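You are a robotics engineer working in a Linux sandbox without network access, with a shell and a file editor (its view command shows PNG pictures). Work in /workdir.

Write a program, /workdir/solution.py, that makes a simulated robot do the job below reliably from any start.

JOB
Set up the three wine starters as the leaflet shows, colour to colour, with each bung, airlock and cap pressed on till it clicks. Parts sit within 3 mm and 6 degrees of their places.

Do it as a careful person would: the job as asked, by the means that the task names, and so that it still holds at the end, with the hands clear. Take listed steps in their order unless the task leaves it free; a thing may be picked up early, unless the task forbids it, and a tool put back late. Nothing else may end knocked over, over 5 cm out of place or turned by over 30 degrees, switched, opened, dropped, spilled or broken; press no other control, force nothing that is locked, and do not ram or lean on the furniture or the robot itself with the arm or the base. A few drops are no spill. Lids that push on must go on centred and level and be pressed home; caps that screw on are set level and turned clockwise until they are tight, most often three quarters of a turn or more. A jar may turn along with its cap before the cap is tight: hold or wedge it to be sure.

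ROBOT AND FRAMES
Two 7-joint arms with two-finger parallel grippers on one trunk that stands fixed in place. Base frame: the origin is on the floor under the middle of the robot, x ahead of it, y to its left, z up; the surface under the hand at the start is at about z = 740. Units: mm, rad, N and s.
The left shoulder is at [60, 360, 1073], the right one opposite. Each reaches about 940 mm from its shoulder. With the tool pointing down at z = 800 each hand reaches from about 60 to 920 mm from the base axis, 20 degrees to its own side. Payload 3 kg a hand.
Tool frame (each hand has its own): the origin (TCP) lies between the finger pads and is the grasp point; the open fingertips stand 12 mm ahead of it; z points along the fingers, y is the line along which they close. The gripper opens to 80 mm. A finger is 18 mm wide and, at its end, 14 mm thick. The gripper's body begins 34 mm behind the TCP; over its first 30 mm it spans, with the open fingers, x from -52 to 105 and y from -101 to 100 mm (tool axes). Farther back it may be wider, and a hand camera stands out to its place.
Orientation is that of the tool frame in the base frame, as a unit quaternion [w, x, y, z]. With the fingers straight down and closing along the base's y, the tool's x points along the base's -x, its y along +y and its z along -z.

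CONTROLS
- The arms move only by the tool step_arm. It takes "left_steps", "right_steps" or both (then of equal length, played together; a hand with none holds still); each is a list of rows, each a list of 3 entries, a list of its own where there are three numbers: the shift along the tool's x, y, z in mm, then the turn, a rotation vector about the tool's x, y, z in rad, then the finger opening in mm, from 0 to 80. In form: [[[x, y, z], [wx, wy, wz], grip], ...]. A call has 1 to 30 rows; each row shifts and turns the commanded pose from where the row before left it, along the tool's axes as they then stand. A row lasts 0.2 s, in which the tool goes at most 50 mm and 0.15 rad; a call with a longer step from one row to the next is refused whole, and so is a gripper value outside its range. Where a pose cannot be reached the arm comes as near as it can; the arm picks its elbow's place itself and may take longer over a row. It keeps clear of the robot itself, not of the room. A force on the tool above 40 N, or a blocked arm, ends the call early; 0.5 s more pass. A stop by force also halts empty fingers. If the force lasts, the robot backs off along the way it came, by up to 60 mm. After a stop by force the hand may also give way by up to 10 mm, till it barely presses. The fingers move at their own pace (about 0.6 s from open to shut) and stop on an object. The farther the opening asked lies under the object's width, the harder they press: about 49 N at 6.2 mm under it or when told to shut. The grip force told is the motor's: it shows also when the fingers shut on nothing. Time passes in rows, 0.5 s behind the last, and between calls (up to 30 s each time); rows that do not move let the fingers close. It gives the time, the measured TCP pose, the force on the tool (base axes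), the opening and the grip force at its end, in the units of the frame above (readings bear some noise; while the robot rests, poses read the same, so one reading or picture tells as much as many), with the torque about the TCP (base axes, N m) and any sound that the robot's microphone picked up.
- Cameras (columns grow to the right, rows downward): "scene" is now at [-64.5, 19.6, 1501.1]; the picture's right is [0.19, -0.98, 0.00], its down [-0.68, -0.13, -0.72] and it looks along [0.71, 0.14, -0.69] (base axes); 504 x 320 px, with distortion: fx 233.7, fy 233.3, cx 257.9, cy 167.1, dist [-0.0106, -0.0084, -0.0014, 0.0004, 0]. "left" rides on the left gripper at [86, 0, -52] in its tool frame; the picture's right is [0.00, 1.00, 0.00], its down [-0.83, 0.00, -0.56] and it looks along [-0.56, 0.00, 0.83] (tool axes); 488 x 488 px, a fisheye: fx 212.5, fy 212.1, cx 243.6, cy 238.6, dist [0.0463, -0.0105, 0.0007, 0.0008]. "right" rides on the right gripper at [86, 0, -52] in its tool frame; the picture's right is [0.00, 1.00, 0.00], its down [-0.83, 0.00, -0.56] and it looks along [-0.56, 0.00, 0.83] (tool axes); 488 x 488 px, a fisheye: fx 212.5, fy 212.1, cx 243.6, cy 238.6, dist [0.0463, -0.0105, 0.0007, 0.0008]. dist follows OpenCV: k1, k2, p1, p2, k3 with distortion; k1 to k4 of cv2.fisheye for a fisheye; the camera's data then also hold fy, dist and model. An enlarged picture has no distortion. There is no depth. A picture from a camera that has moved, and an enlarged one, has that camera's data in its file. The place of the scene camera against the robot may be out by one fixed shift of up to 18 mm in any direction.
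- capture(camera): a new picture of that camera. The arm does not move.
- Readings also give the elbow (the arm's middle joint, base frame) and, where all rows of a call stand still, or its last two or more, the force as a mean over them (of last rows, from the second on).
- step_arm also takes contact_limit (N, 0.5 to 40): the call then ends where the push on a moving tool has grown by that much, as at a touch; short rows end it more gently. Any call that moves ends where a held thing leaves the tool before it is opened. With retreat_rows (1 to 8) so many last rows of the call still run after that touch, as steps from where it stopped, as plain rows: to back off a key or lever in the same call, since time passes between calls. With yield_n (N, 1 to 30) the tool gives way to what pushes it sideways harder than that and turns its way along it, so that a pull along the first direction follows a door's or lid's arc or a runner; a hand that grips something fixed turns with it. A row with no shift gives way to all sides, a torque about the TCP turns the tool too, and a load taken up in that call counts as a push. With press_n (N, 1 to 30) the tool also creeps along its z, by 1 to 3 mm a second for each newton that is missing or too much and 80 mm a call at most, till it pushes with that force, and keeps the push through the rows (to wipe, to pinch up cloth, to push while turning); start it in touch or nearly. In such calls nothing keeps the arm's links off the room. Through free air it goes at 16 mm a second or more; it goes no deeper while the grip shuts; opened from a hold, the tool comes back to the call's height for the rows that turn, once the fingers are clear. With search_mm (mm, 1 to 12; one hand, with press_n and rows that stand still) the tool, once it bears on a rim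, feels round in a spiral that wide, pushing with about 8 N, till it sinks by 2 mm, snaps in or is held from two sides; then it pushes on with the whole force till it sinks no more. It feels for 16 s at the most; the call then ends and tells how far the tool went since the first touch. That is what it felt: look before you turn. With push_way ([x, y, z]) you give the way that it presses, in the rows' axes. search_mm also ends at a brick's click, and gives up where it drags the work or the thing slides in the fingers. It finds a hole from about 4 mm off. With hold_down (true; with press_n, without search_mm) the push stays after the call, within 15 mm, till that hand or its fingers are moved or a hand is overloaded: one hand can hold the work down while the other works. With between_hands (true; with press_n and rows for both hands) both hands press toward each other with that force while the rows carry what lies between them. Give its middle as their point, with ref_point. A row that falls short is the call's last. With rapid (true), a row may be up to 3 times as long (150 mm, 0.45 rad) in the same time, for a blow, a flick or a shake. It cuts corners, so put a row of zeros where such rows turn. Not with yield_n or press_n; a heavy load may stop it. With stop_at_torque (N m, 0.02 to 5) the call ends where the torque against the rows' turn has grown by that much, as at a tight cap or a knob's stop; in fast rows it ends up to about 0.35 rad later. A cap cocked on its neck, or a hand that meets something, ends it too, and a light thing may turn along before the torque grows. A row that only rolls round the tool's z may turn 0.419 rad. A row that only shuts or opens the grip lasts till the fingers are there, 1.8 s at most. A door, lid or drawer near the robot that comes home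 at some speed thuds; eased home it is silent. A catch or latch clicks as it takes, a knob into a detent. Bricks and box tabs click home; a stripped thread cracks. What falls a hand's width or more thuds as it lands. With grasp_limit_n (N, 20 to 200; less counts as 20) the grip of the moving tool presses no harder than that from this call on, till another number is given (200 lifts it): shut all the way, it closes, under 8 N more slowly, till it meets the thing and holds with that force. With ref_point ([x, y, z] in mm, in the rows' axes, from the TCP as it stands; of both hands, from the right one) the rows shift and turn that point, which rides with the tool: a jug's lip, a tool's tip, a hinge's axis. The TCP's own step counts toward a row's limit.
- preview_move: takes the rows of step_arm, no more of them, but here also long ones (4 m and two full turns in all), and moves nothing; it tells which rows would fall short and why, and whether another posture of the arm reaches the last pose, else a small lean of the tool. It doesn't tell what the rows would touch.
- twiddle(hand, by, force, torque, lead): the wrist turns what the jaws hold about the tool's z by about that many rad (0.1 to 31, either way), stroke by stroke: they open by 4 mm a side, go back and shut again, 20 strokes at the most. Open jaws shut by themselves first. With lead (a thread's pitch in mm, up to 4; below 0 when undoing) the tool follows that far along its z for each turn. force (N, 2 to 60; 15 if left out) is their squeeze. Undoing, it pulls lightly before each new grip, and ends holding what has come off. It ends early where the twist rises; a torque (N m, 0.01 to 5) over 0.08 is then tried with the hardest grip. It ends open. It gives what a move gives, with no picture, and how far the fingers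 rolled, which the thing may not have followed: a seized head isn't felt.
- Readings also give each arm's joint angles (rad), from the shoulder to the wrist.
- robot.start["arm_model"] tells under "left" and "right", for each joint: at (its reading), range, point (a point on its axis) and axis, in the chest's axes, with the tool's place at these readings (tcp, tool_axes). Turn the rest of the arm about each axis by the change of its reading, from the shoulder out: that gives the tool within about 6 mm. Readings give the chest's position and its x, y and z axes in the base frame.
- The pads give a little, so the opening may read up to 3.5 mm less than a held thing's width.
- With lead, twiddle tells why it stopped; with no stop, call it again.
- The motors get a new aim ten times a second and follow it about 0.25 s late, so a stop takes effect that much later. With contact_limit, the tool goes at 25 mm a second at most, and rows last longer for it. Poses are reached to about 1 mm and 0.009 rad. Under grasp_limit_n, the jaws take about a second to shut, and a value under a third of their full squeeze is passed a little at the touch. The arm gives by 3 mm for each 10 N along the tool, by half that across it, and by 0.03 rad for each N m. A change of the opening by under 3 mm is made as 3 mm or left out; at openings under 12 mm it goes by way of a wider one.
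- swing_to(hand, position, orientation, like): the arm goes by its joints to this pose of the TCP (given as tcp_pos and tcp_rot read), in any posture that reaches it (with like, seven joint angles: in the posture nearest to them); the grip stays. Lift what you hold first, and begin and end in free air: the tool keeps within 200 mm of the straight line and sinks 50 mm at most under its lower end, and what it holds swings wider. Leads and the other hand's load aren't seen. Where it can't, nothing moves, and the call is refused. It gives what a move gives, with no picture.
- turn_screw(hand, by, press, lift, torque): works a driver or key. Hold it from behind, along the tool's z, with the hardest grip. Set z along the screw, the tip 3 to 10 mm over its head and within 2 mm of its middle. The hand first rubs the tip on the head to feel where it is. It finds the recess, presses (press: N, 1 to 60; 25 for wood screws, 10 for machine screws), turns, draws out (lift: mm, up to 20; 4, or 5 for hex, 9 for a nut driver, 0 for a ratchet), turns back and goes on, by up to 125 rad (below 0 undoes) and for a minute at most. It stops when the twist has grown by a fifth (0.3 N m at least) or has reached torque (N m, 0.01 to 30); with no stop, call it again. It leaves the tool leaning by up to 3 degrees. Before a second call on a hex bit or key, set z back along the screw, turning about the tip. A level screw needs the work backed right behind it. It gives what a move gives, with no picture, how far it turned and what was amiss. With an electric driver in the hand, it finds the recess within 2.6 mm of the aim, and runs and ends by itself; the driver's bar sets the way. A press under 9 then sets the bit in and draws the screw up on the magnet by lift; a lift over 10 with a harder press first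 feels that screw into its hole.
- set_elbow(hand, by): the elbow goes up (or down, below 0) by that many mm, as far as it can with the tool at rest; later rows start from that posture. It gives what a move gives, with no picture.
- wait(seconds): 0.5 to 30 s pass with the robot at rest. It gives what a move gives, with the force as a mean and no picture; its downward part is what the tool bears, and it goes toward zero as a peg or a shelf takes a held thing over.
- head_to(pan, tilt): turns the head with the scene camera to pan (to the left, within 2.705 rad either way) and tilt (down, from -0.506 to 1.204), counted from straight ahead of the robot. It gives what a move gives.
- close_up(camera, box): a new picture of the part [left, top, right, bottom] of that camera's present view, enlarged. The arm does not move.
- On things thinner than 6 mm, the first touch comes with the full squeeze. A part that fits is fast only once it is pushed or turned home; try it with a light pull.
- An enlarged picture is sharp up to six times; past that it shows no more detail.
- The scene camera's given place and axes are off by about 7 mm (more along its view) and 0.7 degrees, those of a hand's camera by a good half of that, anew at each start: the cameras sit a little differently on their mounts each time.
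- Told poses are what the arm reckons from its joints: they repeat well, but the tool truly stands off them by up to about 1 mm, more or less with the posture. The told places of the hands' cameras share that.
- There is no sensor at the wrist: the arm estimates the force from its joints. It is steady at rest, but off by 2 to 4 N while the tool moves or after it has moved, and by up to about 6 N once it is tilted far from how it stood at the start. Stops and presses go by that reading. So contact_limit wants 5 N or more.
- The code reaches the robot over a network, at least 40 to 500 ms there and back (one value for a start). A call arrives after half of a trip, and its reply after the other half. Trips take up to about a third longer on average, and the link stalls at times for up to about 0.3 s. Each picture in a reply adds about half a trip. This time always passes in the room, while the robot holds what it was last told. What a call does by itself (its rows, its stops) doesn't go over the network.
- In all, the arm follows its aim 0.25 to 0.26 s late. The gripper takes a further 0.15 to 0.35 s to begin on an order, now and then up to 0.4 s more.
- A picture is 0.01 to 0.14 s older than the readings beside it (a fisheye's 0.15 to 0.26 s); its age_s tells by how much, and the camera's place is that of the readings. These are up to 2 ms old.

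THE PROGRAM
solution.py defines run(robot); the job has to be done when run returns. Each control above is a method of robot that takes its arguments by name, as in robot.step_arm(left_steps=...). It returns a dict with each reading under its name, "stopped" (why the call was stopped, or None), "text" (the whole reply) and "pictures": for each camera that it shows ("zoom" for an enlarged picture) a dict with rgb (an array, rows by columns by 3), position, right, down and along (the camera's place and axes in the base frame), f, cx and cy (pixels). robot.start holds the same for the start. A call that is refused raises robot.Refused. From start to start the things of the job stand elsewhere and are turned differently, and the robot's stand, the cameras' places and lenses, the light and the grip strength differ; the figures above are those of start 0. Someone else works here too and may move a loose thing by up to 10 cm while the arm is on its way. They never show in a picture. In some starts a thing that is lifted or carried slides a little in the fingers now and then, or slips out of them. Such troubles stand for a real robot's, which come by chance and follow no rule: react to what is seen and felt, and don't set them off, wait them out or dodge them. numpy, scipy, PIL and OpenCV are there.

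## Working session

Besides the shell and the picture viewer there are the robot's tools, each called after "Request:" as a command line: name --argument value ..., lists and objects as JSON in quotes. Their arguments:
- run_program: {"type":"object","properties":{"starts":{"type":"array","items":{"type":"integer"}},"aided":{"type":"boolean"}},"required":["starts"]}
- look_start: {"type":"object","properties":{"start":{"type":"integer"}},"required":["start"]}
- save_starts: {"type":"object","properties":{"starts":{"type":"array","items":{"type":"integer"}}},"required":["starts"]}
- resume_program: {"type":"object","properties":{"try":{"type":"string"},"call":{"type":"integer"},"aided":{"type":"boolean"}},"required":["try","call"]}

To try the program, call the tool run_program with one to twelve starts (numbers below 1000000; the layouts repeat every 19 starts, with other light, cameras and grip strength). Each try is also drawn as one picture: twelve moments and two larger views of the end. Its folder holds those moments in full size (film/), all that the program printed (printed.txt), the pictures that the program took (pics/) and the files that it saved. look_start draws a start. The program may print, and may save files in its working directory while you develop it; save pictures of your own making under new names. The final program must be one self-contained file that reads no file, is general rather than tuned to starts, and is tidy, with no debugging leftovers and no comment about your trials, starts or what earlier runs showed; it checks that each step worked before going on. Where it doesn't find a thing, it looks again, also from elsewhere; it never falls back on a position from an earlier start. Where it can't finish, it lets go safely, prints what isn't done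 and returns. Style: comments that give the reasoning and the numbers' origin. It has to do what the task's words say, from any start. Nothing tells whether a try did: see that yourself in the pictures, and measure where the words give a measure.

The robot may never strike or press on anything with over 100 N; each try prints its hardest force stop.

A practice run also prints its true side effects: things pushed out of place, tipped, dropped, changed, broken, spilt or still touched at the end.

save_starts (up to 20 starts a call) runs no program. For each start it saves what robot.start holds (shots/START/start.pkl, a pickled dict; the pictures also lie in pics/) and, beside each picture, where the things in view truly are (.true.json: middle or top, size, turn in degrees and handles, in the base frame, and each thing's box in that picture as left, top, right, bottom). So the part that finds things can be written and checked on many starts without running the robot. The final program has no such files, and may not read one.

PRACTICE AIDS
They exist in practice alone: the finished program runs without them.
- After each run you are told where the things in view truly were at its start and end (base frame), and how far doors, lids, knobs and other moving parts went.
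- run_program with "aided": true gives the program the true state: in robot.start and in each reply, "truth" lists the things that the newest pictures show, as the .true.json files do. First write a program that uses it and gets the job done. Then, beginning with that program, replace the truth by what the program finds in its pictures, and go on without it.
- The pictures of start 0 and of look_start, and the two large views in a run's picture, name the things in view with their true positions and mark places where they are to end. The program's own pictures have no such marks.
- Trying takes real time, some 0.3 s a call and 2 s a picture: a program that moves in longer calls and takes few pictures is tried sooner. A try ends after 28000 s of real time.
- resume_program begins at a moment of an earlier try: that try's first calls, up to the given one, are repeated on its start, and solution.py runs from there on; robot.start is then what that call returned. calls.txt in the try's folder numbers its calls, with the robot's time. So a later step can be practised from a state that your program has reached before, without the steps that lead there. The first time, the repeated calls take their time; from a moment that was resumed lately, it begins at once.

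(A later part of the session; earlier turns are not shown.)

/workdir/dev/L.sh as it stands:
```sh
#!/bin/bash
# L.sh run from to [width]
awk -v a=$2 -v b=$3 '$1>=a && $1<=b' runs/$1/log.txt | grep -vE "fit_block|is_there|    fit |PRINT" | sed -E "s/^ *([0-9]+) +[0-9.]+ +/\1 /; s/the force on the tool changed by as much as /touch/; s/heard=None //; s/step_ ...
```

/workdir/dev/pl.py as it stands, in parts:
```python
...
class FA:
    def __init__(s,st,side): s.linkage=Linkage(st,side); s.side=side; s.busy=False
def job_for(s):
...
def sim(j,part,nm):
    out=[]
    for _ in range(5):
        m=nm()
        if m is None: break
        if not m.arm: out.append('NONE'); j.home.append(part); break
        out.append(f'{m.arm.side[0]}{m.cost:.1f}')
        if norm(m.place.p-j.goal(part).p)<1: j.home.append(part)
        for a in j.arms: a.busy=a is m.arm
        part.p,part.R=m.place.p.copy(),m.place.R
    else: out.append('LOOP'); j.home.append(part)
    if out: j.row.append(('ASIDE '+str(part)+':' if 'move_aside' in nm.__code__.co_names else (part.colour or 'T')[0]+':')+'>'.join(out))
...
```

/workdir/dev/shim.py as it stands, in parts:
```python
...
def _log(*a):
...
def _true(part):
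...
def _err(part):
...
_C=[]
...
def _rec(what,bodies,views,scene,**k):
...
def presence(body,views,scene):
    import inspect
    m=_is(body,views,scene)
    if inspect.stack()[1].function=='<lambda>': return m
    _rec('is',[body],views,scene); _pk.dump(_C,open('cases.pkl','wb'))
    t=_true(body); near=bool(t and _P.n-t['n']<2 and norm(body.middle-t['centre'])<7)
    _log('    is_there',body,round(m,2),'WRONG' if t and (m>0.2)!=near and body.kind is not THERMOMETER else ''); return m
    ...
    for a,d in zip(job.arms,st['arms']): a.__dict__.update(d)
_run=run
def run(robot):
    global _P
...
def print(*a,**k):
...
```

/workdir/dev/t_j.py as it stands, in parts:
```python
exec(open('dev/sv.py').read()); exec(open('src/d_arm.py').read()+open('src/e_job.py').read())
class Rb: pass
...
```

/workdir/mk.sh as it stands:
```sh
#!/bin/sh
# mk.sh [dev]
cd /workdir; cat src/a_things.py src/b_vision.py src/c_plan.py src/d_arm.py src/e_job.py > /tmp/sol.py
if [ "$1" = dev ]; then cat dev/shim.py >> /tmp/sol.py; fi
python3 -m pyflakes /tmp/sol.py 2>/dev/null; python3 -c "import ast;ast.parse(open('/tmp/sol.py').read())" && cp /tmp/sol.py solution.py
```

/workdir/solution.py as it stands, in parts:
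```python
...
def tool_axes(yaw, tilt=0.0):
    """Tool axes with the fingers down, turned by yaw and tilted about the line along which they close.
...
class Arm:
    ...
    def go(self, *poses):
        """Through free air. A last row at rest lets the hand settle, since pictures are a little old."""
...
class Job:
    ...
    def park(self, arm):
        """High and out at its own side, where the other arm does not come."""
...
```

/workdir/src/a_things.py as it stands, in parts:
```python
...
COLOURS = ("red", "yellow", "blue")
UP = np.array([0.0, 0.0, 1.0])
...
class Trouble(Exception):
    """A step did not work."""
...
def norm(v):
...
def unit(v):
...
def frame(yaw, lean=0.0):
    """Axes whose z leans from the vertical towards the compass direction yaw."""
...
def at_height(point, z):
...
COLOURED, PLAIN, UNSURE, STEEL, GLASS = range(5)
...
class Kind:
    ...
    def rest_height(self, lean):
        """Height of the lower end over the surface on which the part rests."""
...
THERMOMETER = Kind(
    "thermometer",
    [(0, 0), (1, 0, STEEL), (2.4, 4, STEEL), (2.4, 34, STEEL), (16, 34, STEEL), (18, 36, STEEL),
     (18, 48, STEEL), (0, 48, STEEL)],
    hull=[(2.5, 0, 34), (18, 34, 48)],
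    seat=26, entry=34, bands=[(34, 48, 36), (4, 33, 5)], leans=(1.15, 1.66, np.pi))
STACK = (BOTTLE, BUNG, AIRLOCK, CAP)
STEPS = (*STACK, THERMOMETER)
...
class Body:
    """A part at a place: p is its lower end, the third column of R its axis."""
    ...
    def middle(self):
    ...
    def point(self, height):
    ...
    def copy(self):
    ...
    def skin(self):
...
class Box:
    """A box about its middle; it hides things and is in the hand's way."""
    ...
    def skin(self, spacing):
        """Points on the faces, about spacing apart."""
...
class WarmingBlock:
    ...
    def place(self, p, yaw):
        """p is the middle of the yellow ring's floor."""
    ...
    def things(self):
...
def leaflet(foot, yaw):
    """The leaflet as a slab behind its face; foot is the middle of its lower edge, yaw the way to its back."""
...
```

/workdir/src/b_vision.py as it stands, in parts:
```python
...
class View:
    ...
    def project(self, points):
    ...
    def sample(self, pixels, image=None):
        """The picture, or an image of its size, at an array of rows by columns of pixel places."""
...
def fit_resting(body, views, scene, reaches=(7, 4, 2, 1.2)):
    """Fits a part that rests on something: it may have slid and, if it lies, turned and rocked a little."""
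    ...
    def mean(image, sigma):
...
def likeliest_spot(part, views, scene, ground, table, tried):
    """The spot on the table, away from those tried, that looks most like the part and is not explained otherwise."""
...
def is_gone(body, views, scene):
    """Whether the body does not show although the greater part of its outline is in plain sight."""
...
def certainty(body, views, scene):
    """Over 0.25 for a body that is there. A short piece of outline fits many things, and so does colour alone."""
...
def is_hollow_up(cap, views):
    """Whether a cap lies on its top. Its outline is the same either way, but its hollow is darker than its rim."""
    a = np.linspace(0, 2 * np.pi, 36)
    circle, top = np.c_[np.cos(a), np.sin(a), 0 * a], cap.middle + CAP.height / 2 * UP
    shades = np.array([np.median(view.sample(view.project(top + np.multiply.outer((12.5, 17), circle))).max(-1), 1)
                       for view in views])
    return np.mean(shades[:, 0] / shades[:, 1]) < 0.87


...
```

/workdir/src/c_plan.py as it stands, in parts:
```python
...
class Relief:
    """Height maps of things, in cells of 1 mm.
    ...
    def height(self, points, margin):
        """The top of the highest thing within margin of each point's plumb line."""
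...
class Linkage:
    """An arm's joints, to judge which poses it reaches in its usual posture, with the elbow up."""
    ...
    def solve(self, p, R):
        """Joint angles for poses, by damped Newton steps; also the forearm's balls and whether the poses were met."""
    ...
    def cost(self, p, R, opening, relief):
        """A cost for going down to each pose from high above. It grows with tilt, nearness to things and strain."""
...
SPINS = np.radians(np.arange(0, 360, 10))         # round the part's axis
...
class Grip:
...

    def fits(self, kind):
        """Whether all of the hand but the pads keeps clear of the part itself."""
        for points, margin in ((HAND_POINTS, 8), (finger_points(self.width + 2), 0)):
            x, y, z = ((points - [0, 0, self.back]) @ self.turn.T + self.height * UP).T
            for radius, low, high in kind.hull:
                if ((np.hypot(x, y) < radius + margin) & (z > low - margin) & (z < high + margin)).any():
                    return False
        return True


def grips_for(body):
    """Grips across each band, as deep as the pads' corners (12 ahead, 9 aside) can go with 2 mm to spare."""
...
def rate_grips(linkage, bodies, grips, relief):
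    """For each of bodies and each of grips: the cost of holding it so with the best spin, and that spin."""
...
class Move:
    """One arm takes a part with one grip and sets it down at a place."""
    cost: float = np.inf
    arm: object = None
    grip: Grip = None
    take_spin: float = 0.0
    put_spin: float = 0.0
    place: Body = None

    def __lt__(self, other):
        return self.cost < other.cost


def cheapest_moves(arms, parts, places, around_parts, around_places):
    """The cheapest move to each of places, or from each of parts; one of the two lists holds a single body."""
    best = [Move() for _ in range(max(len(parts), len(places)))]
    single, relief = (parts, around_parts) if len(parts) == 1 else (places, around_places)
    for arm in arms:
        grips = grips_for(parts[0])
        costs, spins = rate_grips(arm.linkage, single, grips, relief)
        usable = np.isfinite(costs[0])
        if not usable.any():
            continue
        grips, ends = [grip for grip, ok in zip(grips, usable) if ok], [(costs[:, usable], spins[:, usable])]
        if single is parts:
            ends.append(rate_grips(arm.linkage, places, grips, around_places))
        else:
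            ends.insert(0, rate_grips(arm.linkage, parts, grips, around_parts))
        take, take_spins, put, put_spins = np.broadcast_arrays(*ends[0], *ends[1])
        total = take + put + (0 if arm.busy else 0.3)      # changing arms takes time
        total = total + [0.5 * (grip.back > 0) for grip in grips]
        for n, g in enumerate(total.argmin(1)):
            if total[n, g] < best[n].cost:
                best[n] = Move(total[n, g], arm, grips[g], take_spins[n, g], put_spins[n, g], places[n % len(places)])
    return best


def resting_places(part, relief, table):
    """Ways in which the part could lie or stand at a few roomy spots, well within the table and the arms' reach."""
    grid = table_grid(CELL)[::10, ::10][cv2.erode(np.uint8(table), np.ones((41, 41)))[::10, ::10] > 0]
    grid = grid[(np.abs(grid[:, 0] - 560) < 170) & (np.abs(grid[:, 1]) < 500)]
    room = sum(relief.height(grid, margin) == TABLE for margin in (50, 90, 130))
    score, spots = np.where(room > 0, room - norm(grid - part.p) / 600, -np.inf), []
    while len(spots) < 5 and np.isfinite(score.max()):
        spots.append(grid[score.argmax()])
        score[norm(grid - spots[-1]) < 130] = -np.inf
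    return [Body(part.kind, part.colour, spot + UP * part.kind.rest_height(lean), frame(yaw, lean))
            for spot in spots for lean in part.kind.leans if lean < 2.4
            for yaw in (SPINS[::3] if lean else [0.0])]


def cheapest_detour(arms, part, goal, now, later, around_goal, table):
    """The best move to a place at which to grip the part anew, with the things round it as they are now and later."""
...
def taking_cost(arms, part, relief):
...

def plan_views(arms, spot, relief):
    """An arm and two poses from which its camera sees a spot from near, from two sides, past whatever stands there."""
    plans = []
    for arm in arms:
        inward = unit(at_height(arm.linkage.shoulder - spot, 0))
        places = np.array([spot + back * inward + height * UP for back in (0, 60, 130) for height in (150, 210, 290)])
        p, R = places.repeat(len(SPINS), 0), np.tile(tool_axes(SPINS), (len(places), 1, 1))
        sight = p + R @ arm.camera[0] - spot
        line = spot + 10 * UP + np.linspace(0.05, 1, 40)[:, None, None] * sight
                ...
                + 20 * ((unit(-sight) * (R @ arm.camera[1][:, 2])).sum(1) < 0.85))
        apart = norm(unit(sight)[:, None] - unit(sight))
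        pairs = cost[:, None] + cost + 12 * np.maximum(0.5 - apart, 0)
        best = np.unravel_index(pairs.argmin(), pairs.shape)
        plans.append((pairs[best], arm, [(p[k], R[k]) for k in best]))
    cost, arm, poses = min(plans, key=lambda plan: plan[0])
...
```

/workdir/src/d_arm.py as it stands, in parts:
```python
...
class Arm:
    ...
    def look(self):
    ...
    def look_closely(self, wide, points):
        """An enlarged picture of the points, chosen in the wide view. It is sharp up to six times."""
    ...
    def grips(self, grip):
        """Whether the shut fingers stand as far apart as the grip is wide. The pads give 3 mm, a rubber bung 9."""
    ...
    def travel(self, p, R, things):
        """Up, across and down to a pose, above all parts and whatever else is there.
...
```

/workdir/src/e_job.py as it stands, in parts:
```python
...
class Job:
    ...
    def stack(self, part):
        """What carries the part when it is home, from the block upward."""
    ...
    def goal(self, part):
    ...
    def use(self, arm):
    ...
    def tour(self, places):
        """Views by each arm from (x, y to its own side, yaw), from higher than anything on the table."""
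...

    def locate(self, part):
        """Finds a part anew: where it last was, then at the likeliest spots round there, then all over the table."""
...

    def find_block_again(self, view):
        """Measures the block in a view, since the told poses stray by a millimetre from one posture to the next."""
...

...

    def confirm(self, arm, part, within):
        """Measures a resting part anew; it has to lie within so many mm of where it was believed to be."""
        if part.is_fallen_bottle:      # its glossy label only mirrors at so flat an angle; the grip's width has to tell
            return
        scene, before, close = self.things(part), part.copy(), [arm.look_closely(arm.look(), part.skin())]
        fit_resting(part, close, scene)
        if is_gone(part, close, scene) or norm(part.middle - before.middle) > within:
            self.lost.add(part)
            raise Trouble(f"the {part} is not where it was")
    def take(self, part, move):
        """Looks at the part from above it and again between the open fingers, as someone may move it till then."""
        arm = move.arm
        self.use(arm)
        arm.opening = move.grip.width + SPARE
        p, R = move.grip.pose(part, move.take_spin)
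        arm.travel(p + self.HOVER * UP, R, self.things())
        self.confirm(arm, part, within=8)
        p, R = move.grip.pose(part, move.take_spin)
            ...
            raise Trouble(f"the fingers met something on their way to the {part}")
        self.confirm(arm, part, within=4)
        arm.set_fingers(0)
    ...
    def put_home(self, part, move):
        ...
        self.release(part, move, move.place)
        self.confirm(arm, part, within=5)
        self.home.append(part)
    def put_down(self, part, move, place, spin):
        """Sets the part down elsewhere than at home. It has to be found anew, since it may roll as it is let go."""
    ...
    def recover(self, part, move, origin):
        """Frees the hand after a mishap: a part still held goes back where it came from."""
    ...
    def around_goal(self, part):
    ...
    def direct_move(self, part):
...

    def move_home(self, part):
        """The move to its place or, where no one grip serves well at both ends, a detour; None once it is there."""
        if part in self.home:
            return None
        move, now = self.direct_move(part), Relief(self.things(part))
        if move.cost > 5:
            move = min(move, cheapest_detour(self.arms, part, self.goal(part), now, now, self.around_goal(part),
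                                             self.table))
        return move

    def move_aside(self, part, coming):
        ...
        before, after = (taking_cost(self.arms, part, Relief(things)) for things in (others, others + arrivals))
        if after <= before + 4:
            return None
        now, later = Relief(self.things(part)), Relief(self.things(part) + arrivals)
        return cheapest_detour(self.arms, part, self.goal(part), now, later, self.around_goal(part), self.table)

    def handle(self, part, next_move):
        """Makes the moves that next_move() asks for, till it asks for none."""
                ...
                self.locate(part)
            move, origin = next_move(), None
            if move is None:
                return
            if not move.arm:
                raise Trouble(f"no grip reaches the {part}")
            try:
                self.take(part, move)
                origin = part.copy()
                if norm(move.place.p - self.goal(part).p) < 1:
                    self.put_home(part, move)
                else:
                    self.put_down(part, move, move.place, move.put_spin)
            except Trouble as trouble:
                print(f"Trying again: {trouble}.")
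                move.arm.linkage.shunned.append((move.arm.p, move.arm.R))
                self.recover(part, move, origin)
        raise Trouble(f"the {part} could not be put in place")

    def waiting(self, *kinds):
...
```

View /tmp/m.png

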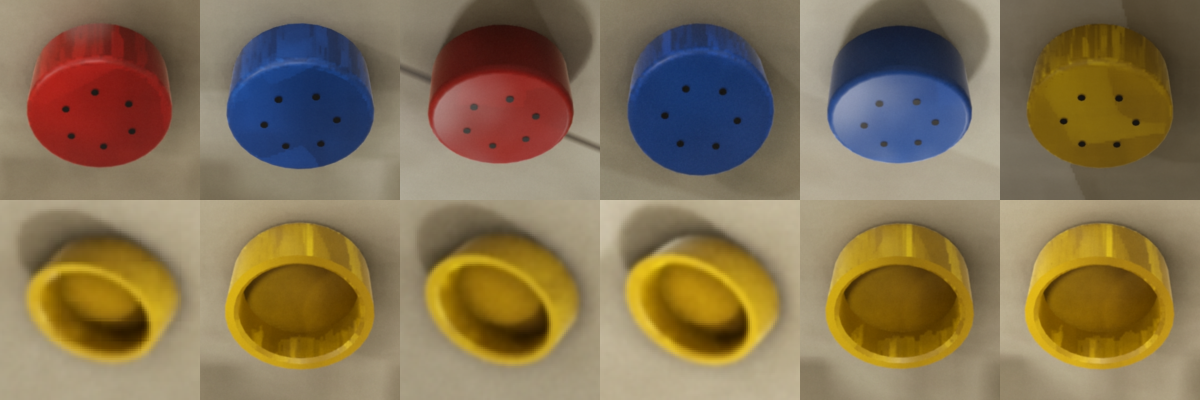

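```bash
cd /workdir && python3 - <<'E'
def sub(f,*pairs):
    s=open(f).read()
    for a,b in pairs:
        assert s.count(a)==1,(f,a,s.count(a))
        s=s.replace(a,b)
    open(f,'w').write(s)
sub('src/a_things.py',
('''    [(0, 0), (1, 0, STEEL), (2.4, 4, STEEL), (2.4, 34, STEEL), (16, 34, STEEL), (18, 36, STEEL),
     (18, 48, STEEL), (0, 48, STEEL)],''','''    [(0, 0), (1, 0, STEEL), (2.2, 4, STEEL), (2.2, 34, STEEL), (15.7, 34, STEEL), (17.7, 36, STEEL),
     (17.7, 48, STEEL), (0, 48, STEEL)],'''),
('leans=(1.15, 1.66, np.pi)','leans=(1.15, 1.61, np.pi)'))
sub('src/b_vision.py',
('''    shades = np.array([np.median(view.sample(view.project(top + np.multiply.outer((12.5, 17), circle))).max(-1), 1)
                       for view in views])
    return np.mean(shades[:, 0] / shades[:, 1]) < 0.87
''','''    shades = [view.sample(view.project(top + np.multiply.outer((12.5, 16.5), circle))).max(-1) for view in views]
    # The darker quarter of a hollow has under 0.66 of the rim's brightness, that of a top over 0.83.
    return np.median([np.quantile(inner, 0.25) / np.median(rim) for inner, rim in shades]) < 0.75
'''))
sub('src/c_plan.py',
('''    def fits(self, kind):''','''    def cost(self, camera):
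        """From near the part's axis the camera sees neither its lean nor its place; short of it, the hold is poor."""
        return 0.06 * max(55 - norm((self.turn @ camera)[:2]), 0) + 0.5 * (self.back > 0)

    def fits(self, kind):'''),
('''    cost: float = np.inf
    arm: object = None
''','''    cost: float = np.inf
    part: Body = None
    arm: object = None
'''),
("total = total + [0.5 * (grip.back > 0) for grip in grips]","total = total + [grip.cost(arm.camera[0]) for grip in grips]"),
('''                best[n] = Move(total[n, g], arm, grips[g], take_spins[n, g], put_spins[n, g], places[n % len(places)])
''','''                best[n] = Move(total[n, g], parts[n % len(parts)], arm, grips[g], take_spins[n, g], put_spins[n, g],
                               places[n % len(places)])
'''),
('''    return [Body(part.kind, part.colour, spot + UP * part.kind.rest_height(lean), frame(yaw, lean))
            for spot in spots for lean in part.kind.leans if lean < 2.4
            for yaw in (SPINS[::3] if lean else [0.0])]
''','''    leans = [lean for lean in part.kind.leans if lean < 2.4]
    if part.colour and part.lean > 2.4:
        # So near the table the hand cannot turn a cap or bung by a right angle; let go 0.25 short, it tips onto its rim.
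        leans.append(np.pi / 2 + 0.25)
    return [Body(part.kind, part.colour, spot + UP * part.kind.rest_height(lean), frame(yaw, lean))
            for spot in spots for lean in leans for yaw in (SPINS[::3] if lean else [0.0])]
'''),
('''def plan_views(arms, spot, relief):
    """An arm and two poses from which its camera sees a spot from near, from two sides, past whatever stands there."""
''','''def plan_views(arms, spot, relief, earlier):
    """An arm and two poses from which its camera sees a spot from near, past whatever stands there.

    They look from two sides, and from others than the earlier views did.
    """
'''),
('''        apart = norm(unit(sight)[:, None] - unit(sight))
        pairs = cost[:, None] + cost + 12 * np.maximum(0.5 - apart, 0)
''','''        sides = unit(np.vstack([sight] + [view.eye - spot for view in earlier]))
        alike = 12 * np.maximum(0.5 - norm(unit(sight)[:, None] - sides), 0)
        cost += alike[:, len(p):].sum(1)
        pairs = cost[:, None] + cost + alike[:, :len(p)]
'''))
s=open('src/e_job.py').read()
i=s.index('    def locate(self, part):'); j=s.index('    def find_block_again')
s=s[:i]+'''    def look_at(self, part, spot, spread, wide, close):
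        """Adds two wide views and two close ones of all that the part may cover, within spread of a spot."""
        arm, poses = plan_views(self.arms, spot, Relief(self.things(part)), close)
        half = part.size + spread
        for pose in poses:
            with suppress(Trouble):      # the other views may do
                self.use(arm)
                arm.travel(*pose, self.things())
                wide.append(arm.look())
                close.append(arm.look_closely(wide[-1], Box(spot + 20 * UP, (half, half, 20)).skin(200)))

    def locate(self, part):
        """Finds a part anew: where it last was, then at the likeliest spots round there, then all over the table.

        What seems to be the part is looked at from two more sides, and has to fit all four views.
        """
        scene, ground, spot, tried, wide = self.things(part), self.ground(), part.point(part.kind.bulk), [], []
        for attempt in range(8):
            close = []
            for spread in (25, 0):
                tried.append(at_height(spot, ground.height(spot, 1)))
                self.look_at(part, tried[-1], spread, wide, close)
                body = recognise(part, tried[-1], close, scene, ground) if close else None
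                if not body:
                    break
                spot, part.p, part.R = body.point(part.kind.bulk), body.p, body.R
            else:
                self.lost.remove(part)
                return
            if attempt == 3 or not wide:
                wide += sum(self.tour([(450, 400, 0.0), (700, 350, -2.0), (600, 0, -1.0)]).values(), [])
            spot = likeliest_spot(part, wide, scene, ground, self.table, tried)
        raise Trouble(f"the {part} was not found again")

'''+s[j:]
open('src/e_job.py','w').write(s)
sub('src/e_job.py',
('''    def confirm(self, arm, part, within):
        """Measures a resting part anew; it has to lie within so many mm of where it was believed to be."""
        if part.is_fallen_bottle:      # its glossy label only mirrors at so flat an angle; the grip's width has to tell
            return
        scene, before, close = self.things(part), part.copy(), [arm.look_closely(arm.look(), part.skin())]
        fit_resting(part, close, scene)
        if is_gone(part, close, scene) or norm(part.middle - before.middle) > within:
''','''    def confirm(self, arm, part, within, views):
        """Measures a resting part with one more view; it has to lie within so many mm of where it was believed to be."""
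        if part.is_fallen_bottle:      # its glossy label only mirrors at so flat an angle; the grip's width has to tell
            return
        scene, before = self.things(part), part.copy()
        views.append(arm.look_closely(arm.look(), part.skin()))
        fit_resting(part, views, scene)
        if is_gone(part, views[-1:], scene) or norm(part.middle - before.middle) > within:
'''),
('''        arm = move.arm
        self.use(arm)
        arm.opening''','''        arm, views = move.arm, []
        self.use(arm)
        arm.opening'''),
("self.confirm(arm, part, within=8)","self.confirm(arm, part, 8, views)"),
("self.confirm(arm, part, within=4)","self.confirm(arm, part, 4, views)"),
("self.confirm(arm, part, within=5)","self.confirm(arm, part, 5, [])"),
('''    def move_home(self, part):
        """The move to its place or, where no one grip serves well at both ends, a detour; None once it is there."""
        if part in self.home:
            return None
        move, now = self.direct_move(part), Relief(self.things(part))
        if move.cost > 5:
            move = min(move, cheapest_detour(self.arms, part, self.goal(part), now, now, self.around_goal(part),
                                             self.table))
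        return move
''','''    def detour(self, part, arrivals=()):
        now, later = Relief(self.things(part)), Relief([*self.things(part), *arrivals])
        return cheapest_detour(self.arms, part, self.goal(part), now, later, self.around_goal(part), self.table)

    def move_home(self, part):
        """The move to its place, or None once it is there.

        Where no one grip serves well at both ends it is a detour; where none serves at all, a neighbour's detour.
        """
        if part in self.home:
            return None
        move = self.direct_move(part)
        if move.cost > 5:
            move = min(move, self.detour(part))
        for other in self.waiting(*STEPS):
            if not move.arm and other is not part and norm(other.middle - part.middle) < 200:
                if taking_cost(self.arms, part, Relief(self.things(part, other))) < np.inf:
                    move = self.detour(other)
        return move
'''),
('''        if after <= before + 4:
            return None
        now, later = Relief(self.things(part)), Relief(self.things(part) + arrivals)
        return cheapest_detour(self.arms, part, self.goal(part), now, later, self.around_goal(part), self.table)
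''','''        return self.detour(part, arrivals) if after > before + 4 else None
'''),
('''            move, origin = next_move(), None
            if move is None:
                return
            if not move.arm:
                raise Trouble(f"no grip reaches the {part}")
            try:
                self.take(part, move)
                origin = part.copy()
                if norm(move.place.p - self.goal(part).p) < 1:
                    self.put_home(part, move)
                else:
                    self.put_down(part, move, move.place, move.put_spin)
            except Trouble as trouble:
                print(f"Trying again: {trouble}.")
                move.arm.linkage.shunned.append((move.arm.p, move.arm.R))
                self.recover(part, move, origin)
        raise Trouble(f"the {part} could not be put in place")
''','''            move = next_move()
            if move is None:
                return
            if not move.arm:
                raise Trouble(f"no grip reaches the {part}")
            if move.part in self.lost:
                self.locate(move.part)
            else:
                self.make(move.part, move)
        raise Trouble(f"the {part} could not be put in place")
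'''),
('''    def handle(self, part, next_move):''','''    def make(self, part, move):
        """Makes one move. After a mishap the hand is freed, and the pose at which it came is shunned."""
        origin = None
        try:
            self.take(part, move)
            origin = part.copy()
            if norm(move.place.p - self.goal(part).p) < 1:
                self.put_home(part, move)
            else:
                self.put_down(part, move, move.place, move.put_spin)
        except Trouble as trouble:
            print(f"Trying again: {trouble}.")
            move.arm.linkage.shunned.append((move.arm.p, move.arm.R))
            self.recover(part, move, origin)

    def handle(self, part, next_move):'''))
sub('dev/pl.py',("s.busy=False","s.busy=False; s.camera=(np.array([86.,0,-52]),None)"),
("        part.p,part.R=m.place.p.copy(),m.place.R","        m.part.p,m.part.R=m.place.p.copy(),m.place.R"))
sub('dev/shim.py',
("    if inspect.stack()[1].function=='<lambda>': return m\n","    if inspect.stack()[1].function=='certainty': return m\n"),
("_run=run\n","""_rc=recognise
def recognise(part,spot,views,scene,ground):
    b=_rc(part,spot,views,scene,ground)
    _rec('is',[b or part],views,scene,spot=spot.copy()); _C[-1]['by']=['recognise']; _pk.dump(_C,open('cases.pkl','wb'))
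    _log('  recognise at',spot.round(),len(views),(round(certainty(b,views,scene),2),_err(b)) if b else ('none',(_true(part) or {}).get('centre')))
    return b
_run=run
"""))
E
sed -i 's/if not os.path.exists(d+.\/cases.pkl.) or name\[:3\] in(.023.,.024.)/if not os.path.exists(d+"\/cases.pkl") or name[:3] in("023","024")/' dev/rc.py
(python3 dev/pl.py 0 1 2 3 4 5 6 7 8 > /tmp/o1.txt 2>&1 & python3 dev/pl.py 9 10 11 12 13 14 15 16 17 18 > /tmp/o2.txt 2>&1; wait); cat /tmp/o1.txt /tmp/o2.txt
```

```text
0 y:l0.3 b:l0.0 r:l0.1 y:l1.1 r:l1.7 b:l0.1 b:l0.1 r:l0.1 y:l0.0 y:l0.0 b:l0.1 r:l0.6 T:r13.0>r2.8>r1.1 49
1 r:l0.3 y:l0.0 b:l0.0 y:l0.8 r:r3.4 b:r0.4 y:r0.1 r:r0.1 b:r0.0 y:r0.0 r:r0.0 b:l0.3 T:l7.6>l2.1 45
2 r:l0.3 y:l0.2 b:l0.8 y:r1.0 r:l1.3 b:l0.1 b:l0.1 r:l0.1 y:l0.2 y:l0.0 r:l0.1 b:l0.2 T:l3.1>l1.0 42
3 r:l0.3 y:l0.0 b:l0.2 r:l0.9 y:l1.4 b:l0.1 y:l0.1 r:l0.1 b:l0.0 y:l0.0 b:l0.0 r:l0.1 T:r5.3>l3.1 39
4 r:l0.3 y:l0.0 b:l0.0 r:l0.7 y:r1.2 b:l0.6 y:l0.1 r:l0.1 b:l0.0 r:l0.0 y:l0.1 b:l0.5 T:r3.3>l1.4 41
5 r:l0.3 y:l0.0 b:l0.0 y:r1.2 r:l1.8 b:l0.1 y:l0.1 r:l0.1 b:l0.0 r:l0.0 b:l0.0 y:l0.1 T:r9.3>l2.9 42
6 b:l0.3 r:l0.0 y:l0.1 y:l1.5 r:r1.6 b:r0.3 y:r0.1 r:r0.1 b:r0.0 r:r0.0 y:l0.3 b:l0.2 T:r4.1>r1.3 40
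7 r:l0.3 y:l0.0 b:l0.0 r:l0.7 y:r1.6 b:l0.6 y:l0.1 b:l0.1 r:l0.0 y:l0.1 b:l0.3 r:l0.7 T:r4.5>r2.0 45
8 y:l0.3 r:l0.0 b:l0.1 r:l0.8 y:r1.0 b:r0.5 b:r0.1 y:r0.3 r:l0.3 y:l0.0 b:l0.0 r:l0.5 T:l4.4>r1.5 42
9 r:l0.3 b:l0.0 y:l0.4 y:l0.7 r:r1.6 b:r0.7 y:r0.1 b:r0.1 r:r0.0 y:r0.0 r:l0.4 b:l0.1 T:l5.3>l3.2 44
10 r:l0.3 b:l0.0 y:l1.1 y:l0.9 r:r3.5 b:r0.6 y:r0.1 r:r0.1 b:r0.0 r:l0.4 b:l0.4 y:l1.5 T:r5.2>r1.8 36
11 y:l0.3 b:l0.0 r:l0.1 y:l1.5 r:r2.8 b:l0.4 b:l0.1 r:l0.1 y:l0.2 y:l0.0 b:l0.1 r:l0.1 T:r2.5 36
12 r:r0.3 y:l0.3 b:l0.0 r:l0.9 y:r1.0 b:r0.3 y:r0.1 r:r0.1 b:r0.0 r:l0.3 y:l0.0 b:l0.0 T:l1.0 37
13 r:l0.3 y:l0.0 b:l0.0 y:l0.9 r:r1.6 b:l0.7 b:l0.1 r:l0.2 y:r0.3 y:r0.0 b:r0.0 r:l0.3 T:l5.6>r3.2 41
14 r:l0.3 b:l0.0 y:l0.0 r:r1.0 y:r1.5 b:r0.3 y:r0.1 r:r0.1 b:r0.0 b:r0.0 r:l0.3 y:l0.1 T:r2.6 35
15 r:l0.3 y:l0.0 b:l0.0 y:l0.8 r:r4.6 b:l1.3 b:l0.1 r:l0.1 y:r0.4 r:r0.0 b:r0.0 y:l0.3 T:r3.5>r1.0 42
16 y:l0.3 b:l0.0 r:l0.1 y:l0.8 r:r1.2 b:l0.8 b:l0.1 r:l0.1 y:r0.3 y:r0.0 b:r0.0 r:r0.2 T:r3.2>r1.3 43
17 r:r0.3 y:l0.3 b:l0.1 y:l1.1 r:r3.0 b:r0.3 y:r0.1 r:r0.1 b:r0.0 r:l0.3 y:l0.1 b:l0.5 T:l22.5>l21.5>l21.5>l21.5>l21.5>LOOP 54
18 b:l0.3 r:l0.0 y:l0.2 r:l0.8 y:r1.0 b:l0.6 ASIDE yellow cap:l1.8 y:l0.1 r:l0.1 b:l0.0 y:l0.0 b:r0.3 r:r0.0 T:r2.4 40
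```

```bash
cd /workdir && cat > /tmp/p1.py <<'E'
__name__='x'
exec(open('dev/pl.py').read())
for s in (17,1,5,9,13,0):
    j,T=job_for(s); p=j.parts[THERMOMETER,None]
    for k in STACK:
        for c in COLOURS:
            b=j.parts[k,c]; g=j.goal(b); b.p,b.R=g.p,g.R; j.home.append(b)
    g=j.goal(p); print(s,'goal',g.p.round(),'block',j.block.p.round(),round(np.degrees(j.block.yaw)),'drainer',j.drainer.middle.round(),'leaflet',j.leaflet.middle.round())
    p.R=frame(0,1.15); grips=grips_for(p); rel=j.around_goal(p)
    for a in j.arms:
        c,sp=rate_grips(a.linkage,[g],grips,rel); c=c[0]
        print('  ',a.side,[(round(np.degrees(np.arctan2(-grips[i].turn[0,2],-grips[i].turn[2,2]))),round(grips[i].height),round(np.degrees(sp[0][i])),round(float(c[i]),1)) for i in np.argsort(c)[:6] if np.isfinite(c[i])],int(np.isfinite(c).sum()))
    if s==17:
        st=Linkage.strain; Linkage.strain=lambda self,p,R,r:np.zeros(len(p))
        c,sp=rate_grips(a.linkage,[g],grips,rel); c=c[0]
        print('   nostrain',[(round(np.degrees(np.arctan2(-grips[i].turn[0,2],-grips[i].turn[2,2]))),round(grips[i].height),round(np.degrees(sp[0][i])),round(float(c[i]),1)) for i in np.argsort(c)[:8] if np.isfinite(c[i])]); Linkage.strain=st
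        for i in np.argsort(c)[:4]:
            P,R=grips[i].pose(g,sp[0][i])
            for a in j.arms:
                for z in (P[2],1035):
                    q,f,met=a.linkage.solve(at_height(P,z)[None],R[None]); print('     ',a.side,round(z),q[0].round(2),met,f[0,:5].round().tolist())
E
python3 /tmp/p1.py 2>&1 | cut -c1-260; grep -E "plan thermo|put |TROUBLE" runs/021_start17/log.txt | tail -5
```

```text
17 goal [298.  64. 766.] block [445.  70. 764.] -172 drainer [ 606. -259.  760.] leaflet [907.  27. 863.]
   left [] 0
   right [(10, 49, 130, 4.0), (5, 49, 140, 4.1), (5, 41, 140, 4.2), (5, 36, 140, 4.2)] 4
   nostrain [(-30, 51, 0, 0.4), (-35, 51, 0, 0.6), (-35, 41, 0, 0.6), (-25, 51, 0, 0.6), (-30, 36, 0, 0.7), (-30, 41, 0, 0.7), (-40, 36, 0, 0.7), (-40, 51, 0, 0.7)]
      left 817 [ 0.89  0.13  0.    2.71 -1.69  0.4   2.52] [ True] [[257.0, 115.0, 1032.0], [237.0, 148.0, 1021.0], [219.0, 176.0, 1010.0], [212.0, 184.0, 1080.0], [209.0, 184.0, 1153.0]]
      left 1035 [ 1.02 -0.6   0.    2.83 -0.68  0.74  1.49] [ True] [[189.0, 152.0, 1211.0], [154.0, 149.0, 1191.0], [124.0, 146.0, 1173.0], [103.0, 194.0, 1221.0], [92.0, 243.0, 1274.0]]
      right 817 [ 1.09  0.32  0.    2.42 -1.29  0.48  2.29] [ True] [[245.0, -2.0, 1025.0], [219.0, -28.0, 1010.0], [196.0, -51.0, 997.0], [190.0, -69.0, 1065.0], [191.0, -80.0, 1137.0]]
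      right 1035 [ 1.17 -0.21  0.    2.47 -0.7   0.79  1.66] [ True] [[201.0, -23.0, 1218.0], [167.0, -27.0, 1198.0], [136.0, -30.0, 1181.0], [124.0, -79.0, 1230.0], [121.0, -127.0, 1285.0]]
      left 817 [ 0.95  0.13  0.    2.72 -1.76  0.49  2.63] [ True] [[242.0, 107.0, 1031.0], [226.0, 142.0, 1019.0], [212.0, 173.0, 1010.0], [205.0, 180.0, 1080.0], [201.0, 179.0, 1152.0]]
      left 1035 [ 1.04 -0.6   0.    2.84 -0.82  0.74  1.61] [ True] [[183.0, 152.0, 1207.0], [150.0, 154.0, 1184.0], [121.0, 156.0, 1164.0], [101.0, 202.0, 1213.0], [90.0, 249.0, 1268.0]]
      right 817 [ 1.13  0.33  0.    2.42 -1.39  0.55  2.41] [ True] [[233.0, 6.0, 1024.0], [211.0, -24.0, 1009.0], [192.0, -50.0, 995.0], [186.0, -67.0, 1064.0], [185.0, -77.0, 1136.0]]
      right 1035 [ 1.2  -0.2   0.    2.48 -0.83  0.81  1.77] [ True] [[193.0, -22.0, 1214.0], [161.0, -30.0, 1192.0], [133.0, -37.0, 1172.0], [122.0, -84.0, 1223.0], [118.0, -130.0, 1279.0]]
      left 807 [ 0.95  0.17  0.    2.71 -1.8   0.5   2.68] [ True] [[244.0, 104.0, 1022.0], [229.0, 140.0, 1011.0], [216.0, 171.0, 1002.0], [209.0, 177.0, 1073.0], [206.0, 174.0, 1145.0]]
      left 1035 [ 1.04 -0.6   0.    2.84 -0.82  0.74  1.61] [ True] [[183.0, 152.0, 1207.0], [150.0, 154.0, 1184.0], [121.0, 156.0, 1164.0], [101.0, 202.0, 1213.0], [90.0, 249.0, 1268.0]]
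      right 807 [ 1.13  0.35  0.    2.4  -1.42  0.55  2.44] [ True] [[235.0, 8.0, 1015.0], [213.0, -23.0, 1000.0], [195.0, -50.0, 988.0], [189.0, -66.0, 1056.0], [188.0, -74.0, 1128.0]]
      right 1035 [ 1.2  -0.2   0.    2.48 -0.83  0.81  1.77] [ True] [[193.0, -22.0, 1214.0], [161.0, -30.0, 1192.0], [133.0, -37.0, 1172.0], [122.0, -84.0, 1223.0], [118.0, -130.0, 1279.0]]
      left 817 [ 0.85  0.13  0.    2.71 -1.59  0.32  2.39] [ True] [[269.0, 125.0, 1031.0], [244.0, 154.0, 1020.0], [222.0, 179.0, 1010.0], [215.0, 187.0, 1080.0], [214.0, 188.0, 1152.0]]
      left 1035 [ 1.   -0.59  0.    2.81 -0.55  0.75  1.37] [ True] [[195.0, 151.0, 1215.0], [159.0, 143.0, 1199.0], [128.0, 136.0, 1184.0], [107.0, 185.0, 1231.0], [95.0, 236.0, 1281.0]]
      right 817 [ 1.06  0.32  0.    2.43 -1.16  0.41  2.15] [ True] [[254.0, -9.0, 1025.0], [224.0, -31.0, 1011.0], [198.0, -50.0, 998.0], [192.0, -69.0, 1066.0], [194.0, -81.0, 1138.0]]
      right 1035 [ 1.16 -0.2   0.    2.45 -0.57  0.79  1.54] [ True] [[209.0, -24.0, 1222.0], [172.0, -23.0, 1205.0], [141.0, -22.0, 1190.0], [128.0, -72.0, 1238.0], [124.0, -122.0, 1291.0]]
1 goal [633.  65. 766.] block [486.  63. 764.] 7 drainer [ 578. -329.  760.] leaflet [908. 100. 863.]
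   left [(-30, 51, 170, 0.4), (-35, 51, 180, 0.6), (-35, 41, 180, 0.6), (-25, 51, 170, 0.6), (-30, 41, 210, 0.7), (-30, 36, 170, 0.7)] 50
   right [(-35, 51, 150, 0.6), (-25, 51, 160, 0.6), (-30, 51, 150, 0.7), (-30, 41, 150, 0.7), (-40, 51, 140, 0.7), (-35, 36, 140, 0.9)] 50
5 goal [510. 274. 766.] block [482. 130. 764.] 85 drainer [ 470. -220.  760.] leaflet [863.  72. 863.]
   left [(-30, 51, 250, 0.4), (-35, 51, 230, 0.6), (-35, 41, 250, 0.6), (-25, 51, 250, 0.6), (-30, 36, 250, 0.7), (-30, 41, 220, 0.7)] 52
   right [] 0
9 goal [453. -17. 766.] block [586.  45. 764.] -149 drainer [ 647. -328.  760.] leaflet [885. -26. 863.]
   left [(55, 50, 230, 1.4), (55, 41, 230, 1.4), (55, 36, 230, 1.4), (50, 51, 230, 1.4), (50, 36, 230, 1.4), (50, 41, 230, 1.4)] 41
   right [(30, 51, 150, 2.8), (30, 41, 150, 2.9), (30, 36, 150, 2.9), (40, 51, 160, 3.1), (40, 41, 160, 3.1), (-20, 50, 0, 3.1)] 40
13 goal [419.  82. 766.] block [561.  44. 764.] 171 drainer [ 610. -271.  760.] leaflet [850.  63. 863.]
   left [(20, 50, 200, 3.1), (20, 41, 200, 3.3), (20, 36, 200, 3.4), (25, 51, 200, 3.4), (30, 51, 200, 3.5), (25, 41, 200, 3.5)] 33
   right [(55, 50, 120, 1.4), (55, 41, 120, 1.4), (55, 36, 120, 1.4), (50, 51, 120, 1.4), (50, 36, 120, 1.4), (50, 41, 120, 1.4)] 41
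0 goal [597.   9. 766.] block [620. 154. 764.] -93 drainer [ 612. -148.  760.] leaflet [973. 100. 863.]
   left [(50, 51, 250, 1.1), (45, 51, 250, 1.2), (45, 36, 250, 1.2), (45, 41, 250, 1.2), (50, 41, 250, 1.4), (55, 50, 250, 1.7)] 31
   right [(-25, 51, 90, 0.6), (-35, 51, 100, 0.7), (-30, 51, 100, 0.7), (-30, 41, 100, 0.7), (-30, 36, 90, 0.8), (-35, 41, 110, 0.9)] 50
```

```bash
cd /workdir && ls runs/021_start17 | head; tail -22 runs/021_start17/log.txt 2>/dev/null | cut -c1-200; tail -5 runs/021_start17/printed.txt | cut -c1-300; cat runs/027_start0/printed.txt | head -40 | cut -c1-200
```

```text
calls.txt
film
film.png
log.txt
pics
printed.txt
solution.py
    ~~~~^^^^^^^^^^^^^^^^^^
  File "solution.py", line 1706, in _log
    print(f'{_P.n:4d} {_P.t:6.1f}',*a,file=_P.f,flush=True)
    ~~~~~^^^^^^^^^^^^^^^^^^^^^^^^^^^^^^^^^^^^^^^^^^^^^^^^^^
TypeError: <lambda>() got an unexpected keyword argument 'file'
[496.3, 188.7, 1202.4] [0.002, 0.0, 1.0, 0.0] None ["left joints allow a turn about the tool's z of: [4.189, -1.745]"]
[764.1, 188.3, 1201.0] [0.0, 0.0, 1.0, 0.0] None ['left hand out of reach, approached as far as the arm can: row 7 (row 7: the arm is stretched; short by 47.0 mm and 0.0 rad)', "left joints allow a tu
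[764.1, 188.3, 1200.8] [0.0, 0.0, 1.0, 0.0] None ["left joints allow a turn about the tool's z of: [3.84, -1.745]"]
[674.9, 188.3, 1200.6] [0.0, 0.0, 1.0, 0.0] None ["left joints allow a turn about the tool's z of: [4.014, -1.745]"]
[764.8, 188.8, 1200.0] [0.001, 0.0, 1.0, 0.0] None ['left hand out of reach, approached as far as the arm can: row 3 (row 3: the arm is stretched; short by 45.0 mm and 0.0 rad)', "left joints allow a 
```

```bash
cd /workdir && dev/L.sh 025_start55 390 600 170 | grep -E "plan|put |TROUBLE|swing"; python3 - <<'E'
import re
L=open('/workdir/runs/025_start55/calls.txt').read().splitlines()
print(len(L)); print('\n'.join(l[:150] for l in L[-22:-14]))
E
grep -h -o "row [0-9]*: [a-z ,'-]*; short" runs/025*/log.txt | sed 's/row [0-9]*: //' | sort | uniq -c
```

```text
395 plan thermometer  1.74 right slant 55 h 50.3 w 36 spins [180. 140.] to [296.  66. 766.] 0.0 cpu 0.3
409 put_home TROUBLE the right hand did not get there: out of reach
415 put [539.9 280.9 752.1] lean 68.1 err [-0.1  0.9  1.1] tilt 65 age 0
423 plan thermometer  2.93 right slant 55 h 50.3 w 36 spins [180. 140.] to [296.  66. 766.] 0.0 cpu 0.3
435 put_home TROUBLE the right hand did not get there: out of reach
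442 put [540.3 280.9 751.9] lean 67.1 err [-0.7  2.9  0.9] tilt 65 age 0
450 plan thermometer  3.42 right slant 50 h 50.6 w 36 spins [180. 180.] to [296.  66. 766.] 0.0 cpu 0.3
492 put [298.1  64.3 790. ] lean 0.0 err [ 1.1 -0.7  0. ] tilt 0 age 0
494 swing right from [0.506, -0.398, 0.703, 2.522, -0.922, 0.73, -1.241] to [1.234, -0.291, 0.035, 2.494, -1.143, 0.927, -1.117]
497
476 1049.1 s step_arm
477 1050.7 s step_arm
478 1052.3 s step_arm
479 1054.1 s step_arm
480 1054.6 s capture
481 1055.3 s close_up
482 1057.1 s step_arm
483 1057.5 s capture
```

```bash
cd /workdir && dev/L.sh 025_start55 404 492 420 | cut -c1-420; grep -h -o "(row [0-9]*: [^;]*;" runs/025*/log.txt | sed 's/row [0-9]*: //' | sort | uniq -c
```

```text
406 taken [539.9 280.9 752.1] lean 68.1 err [0.9 2.9 1.1] tilt 66 age 0 w 34.4
409 put_home TROUBLE the right hand did not get there: out of reach
409 {leftpos: [399.9, 500.2, 1080.2], leftrot: [0.001, -0.003, 1.0, 0.002], leftq: [-0.291, -0.574, -0.091, 2.602, -0.058, 1.11, -0.337], left_elbow: [-41.0, 337.9, 1383.1], rightpos: [295.9, 67.3, 993.8], rightrot: [0.161, 0.832, -0.304, 0.435], rightq: [0.654, 0.264, 0.752, 2.107, -0.929, 1.587, -0.628], right_elbow: [137.1, -230.0, 1361.8], "right joints allow a turn about the tools z of": [2.618, -3.142]} , tilt:
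413 [lim=6.0] stop=touch F=[0.0, 0.4, 0.2] z=762.5 w=34.1
413 lowered True [540.3 281.  752.4] lean 68.5 err [-0.7  2.   1.4] tilt 66 age 0 over 0.5
415 put [539.9 280.9 752.1] lean 68.1 err [-0.1  0.9  1.1] tilt 65 age 0
423 located thermometer [540.1 278.4 751.5] lean 65.7 err [ 0.1 -1.6  0.5] tilt 65 age 0 cpu 2
423 plan thermometer  2.93 right slant 55 h 50.3 w 36 spins [180. 140.] to [296.  66. 766.] 0.0 cpu 0.3
432 taken [540.3 280.9 751.9] lean 67.1 err [0.3 0.9 0.9] tilt 65 age 0 w 34.1
435 put_home TROUBLE the right hand did not get there: out of reach
435 {leftpos: [399.9, 500.2, 1080.2], leftrot: [0.001, -0.002, 1.0, 0.002], leftq: [-0.291, -0.574, -0.091, 2.602, -0.058, 1.11, -0.337], left_elbow: [-41.0, 338.0, 1383.1], rightpos: [297.9, 65.8, 987.6], rightrot: [0.159, 0.835, -0.302, 0.431], rightq: [0.66, 0.262, 0.738, 2.121, -0.93, 1.56, -0.632], right_elbow: [137.1, -230.0, 1362.1], "right joints allow a turn about the tools z of": [2.618, -3.142]} , tilt: [0
440 [lim=6.0] stop=touch F=[-0.2, 0.2, -0.3] z=762.7 w=34.1
440 lowered True [540.8 281.6 752.1] lean 67.1 err [0.8 0.6 1.1] tilt 65 age 0 over 0.2
442 put [540.3 280.9 751.9] lean 67.1 err [-0.7  2.9  0.9] tilt 65 age 0
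450 located thermometer [541.9 276.1 751.7] lean 66.4 err [ 0.9 -1.9  0.7] tilt 65 age 0 cpu 2
450 plan thermometer  3.42 right slant 50 h 50.6 w 36 spins [180. 180.] to [296.  66. 766.] 0.0 cpu 0.3
459 taken [541.6 279.9 751.9] lean 67.3 err [0.6 0.9 0.9] tilt 65 age 0 w 34.1
468 aimed [297.   63.5 843.1] lean 0.1 err [-1.  -2.5 -1.9] tilt 4 age 0  slid(tool) [-2.4 -1.4  1.2]
469 [lim=6.0] stop=touch F=[-0.3, -1.2, -0.2] z=853.4 w=33.8
470 [lim=6.0] stop=touch F=[-0.8, -1.5, 1.1] z=852.6 w=33.8
471 [lim=10.0] stop=touch F=[-0.6, -1.4, 1.5] z=852.9 w=33.8
471 lowered False [297.   63.5 821. ] lean 0.1 err [-1.  -2.5 -2. ] tilt 4 age 0 over 31.0
475 aimed [295.8  65.1 843.8] lean 0.1 err [-0.2 -1.9 -2.2] tilt 4 age 0  slid(tool) [-3.2 -0.8  0.6]
476 [lim=6.0] stop=touch F=[1.2, -1.2, 1.2] z=853.4 w=33.8
477 [lim=6.0] stop=touch F=[1.4, -1.0, 1.1] z=852.9 w=33.8
478 [lim=10.0] stop=touch F=[1.3, -1.0, 1.0] z=853.1 w=33.8
478 lowered False [296.1  64.5 820.6] lean 0.1 err [-0.9 -2.5 -2.4] tilt 4 age 0 over 30.6
485 aimed [300.   62.3 844.2] lean 0.1 err [-1.  -1.7 -2.8] tilt 4 age 0  slid(tool) [-2.3 -0.6  0.8]
486 [lim=6.0] stop=touch F=[0.7, -0.7, 0.3] z=852.5 w=33.8
487 [lim=6.0] stop=touch F=[0.4, -0.3, 0.3] z=851.8 w=33.8
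488 [lim=10.0] stop=touch F=[-1.9, 0.0, -4.5] z=827.1 w=33.8
488 lowered True [298.7  62.1 794.5] lean 0.5 err [ 0.7 -1.9 -2.5] tilt 4 age 0 over 4.5
492 put [298.1  64.3 790. ] lean 0.0 err [ 1.1 -0.7  0. ] tilt 0 age 0
```

```bash
cd /workdir && ./mk.sh && cat >> solution.py <<'E'

def run(robot):
    import pickle
    job = Job(robot); rng = np.random.default_rng(1); out = []
    for arm in job.arms:
        arm.go((at_height(arm.p, 1080), arm.R)); job.park(arm)
    arm = job.arms[1]; arm.go((np.array([520., -200, 1080]), tool_axes(0)))
    arm.TURN = 0.5
    rel = Relief([])
    while len(out) < 500:
        p = np.array([rng.uniform(250, 420), rng.uniform(-250, 260), rng.choice([830., 930, 1030])])
        R = tool_axes(rng.uniform(-np.pi, np.pi), rng.uniform(-0.97, 0.97))
        q, f, met = arm.linkage.solve(p[None], R[None]); q = q[0]
        room = np.minimum(q - arm.linkage.range[:, 0], arm.linkage.range[:, 1] - q).min()
        if not met[0] or room < 0.05 or q[5] < 0.1 or abs(q[4]) > 1.7 or f[0, :5, 0].min() > 220: continue
        rows = arm.rows([(np.array([520., -100, p[2]]), R), (p, R)], 120.0)
        if len(rows) > 30: continue
        r = robot.preview_move(right_steps=rows)
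        out.append((p, R, len(rows), r['text'], {k: v for k, v in r.items() if k not in ('text', 'pictures')}))
        if len(out) < 4: print(p.round(), r['text'][:330])
    pickle.dump(out, open('prev.pkl', 'wb'))
E
```

```text
(no output)
```

Request:
run_program --starts '[0]'

```text
start 0: the program ran to its end; ended at 173 s after 507 calls; force stops 0; side effects: none; picture: runs/028_start0/film.png
truly, at the start (base frame, mm): bottle warming block middle [619.0, 134.0, 770.0], turned -93.0 degrees; damson starter bottle middle [839.0, 176.0, 800.0], turned -88.0 degrees; elderflower starter bottle middle [625.0, 453.0, 800.0], turned -47.0 degrees; bilberry starter bottle middle [736.0, 85.0, 800.0], turned 55.0 degrees; dial thermometer middle [803.0, -147.0, 764.0], turned -101.0 degrees; red bung middle [598.0, -184.0, 779.0], turned -63.0 degrees; red airlock middle [625.0, -112.0, 799.0], turned -63.0 degrees; red airlock cap middle [717.0, 250.0, 748.0], turned -77.0 degrees; yellow bung middle [551.0, -91.0, 779.0], turned -63.0 degrees; yellow airlock middle [648.0, -159.0, 799.0], turned -63.0 degrees; yellow airlock cap middle [810.0, 487.0, 748.0], turned 164.0 degrees; blue bung middle [575.0, -138.0, 779.0], turned -63.0 degrees; blue airlock middle [601.0, -66.0, 799.0], turned -63.0 degrees; blue airlock cap middle [786.0, 331.0, 748.0], turned -72.0 degrees; draining block middle [612.0, -148.0, 760.0], turned -63.0 degrees
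truly, at the end (base frame, mm): bottle warming block middle [619.0, 134.0, 770.0], turned -93.0 degrees; damson starter bottle middle [839.0, 176.0, 800.0], turned -88.0 degrees; elderflower starter bottle middle [625.0, 453.0, 800.0], turned -47.0 degrees; bilberry starter bottle middle [736.0, 85.0, 800.0], turned 55.0 degrees; dial thermometer middle [803.0, -147.0, 764.0], turned -101.0 degrees; red bung middle [598.0, -184.0, 779.0], turned -63.0 degrees; red airlock middle [625.0, -112.0, 799.0], turned -63.0 degrees; red airlock cap middle [717.0, 250.0, 748.0], turned -77.0 degrees; yellow bung middle [551.0, -91.0, 779.0], turned -63.0 degrees; yellow airlock middle [648.0, -159.0, 799.0], turned -63.0 degrees; yellow airlock cap middle [810.0, 487.0, 748.0], turned 164.0 degrees; blue bung middle [575.0, -138.0, 779.0], turned -63.0 degrees; blue airlock middle [601.0, -66.0, 799.0], turned -63.0 degrees; blue airlock cap middle [786.0, 331.0, 748.0], turned -72.0 degrees; draining block middle [612.0, -148.0, 760.0], turned -63.0 degrees
[322. 172. 830.] every row is in reach
[ 255.  134. 1030.] every row is in reach
[302. -19. 930.] every row is in reach
```

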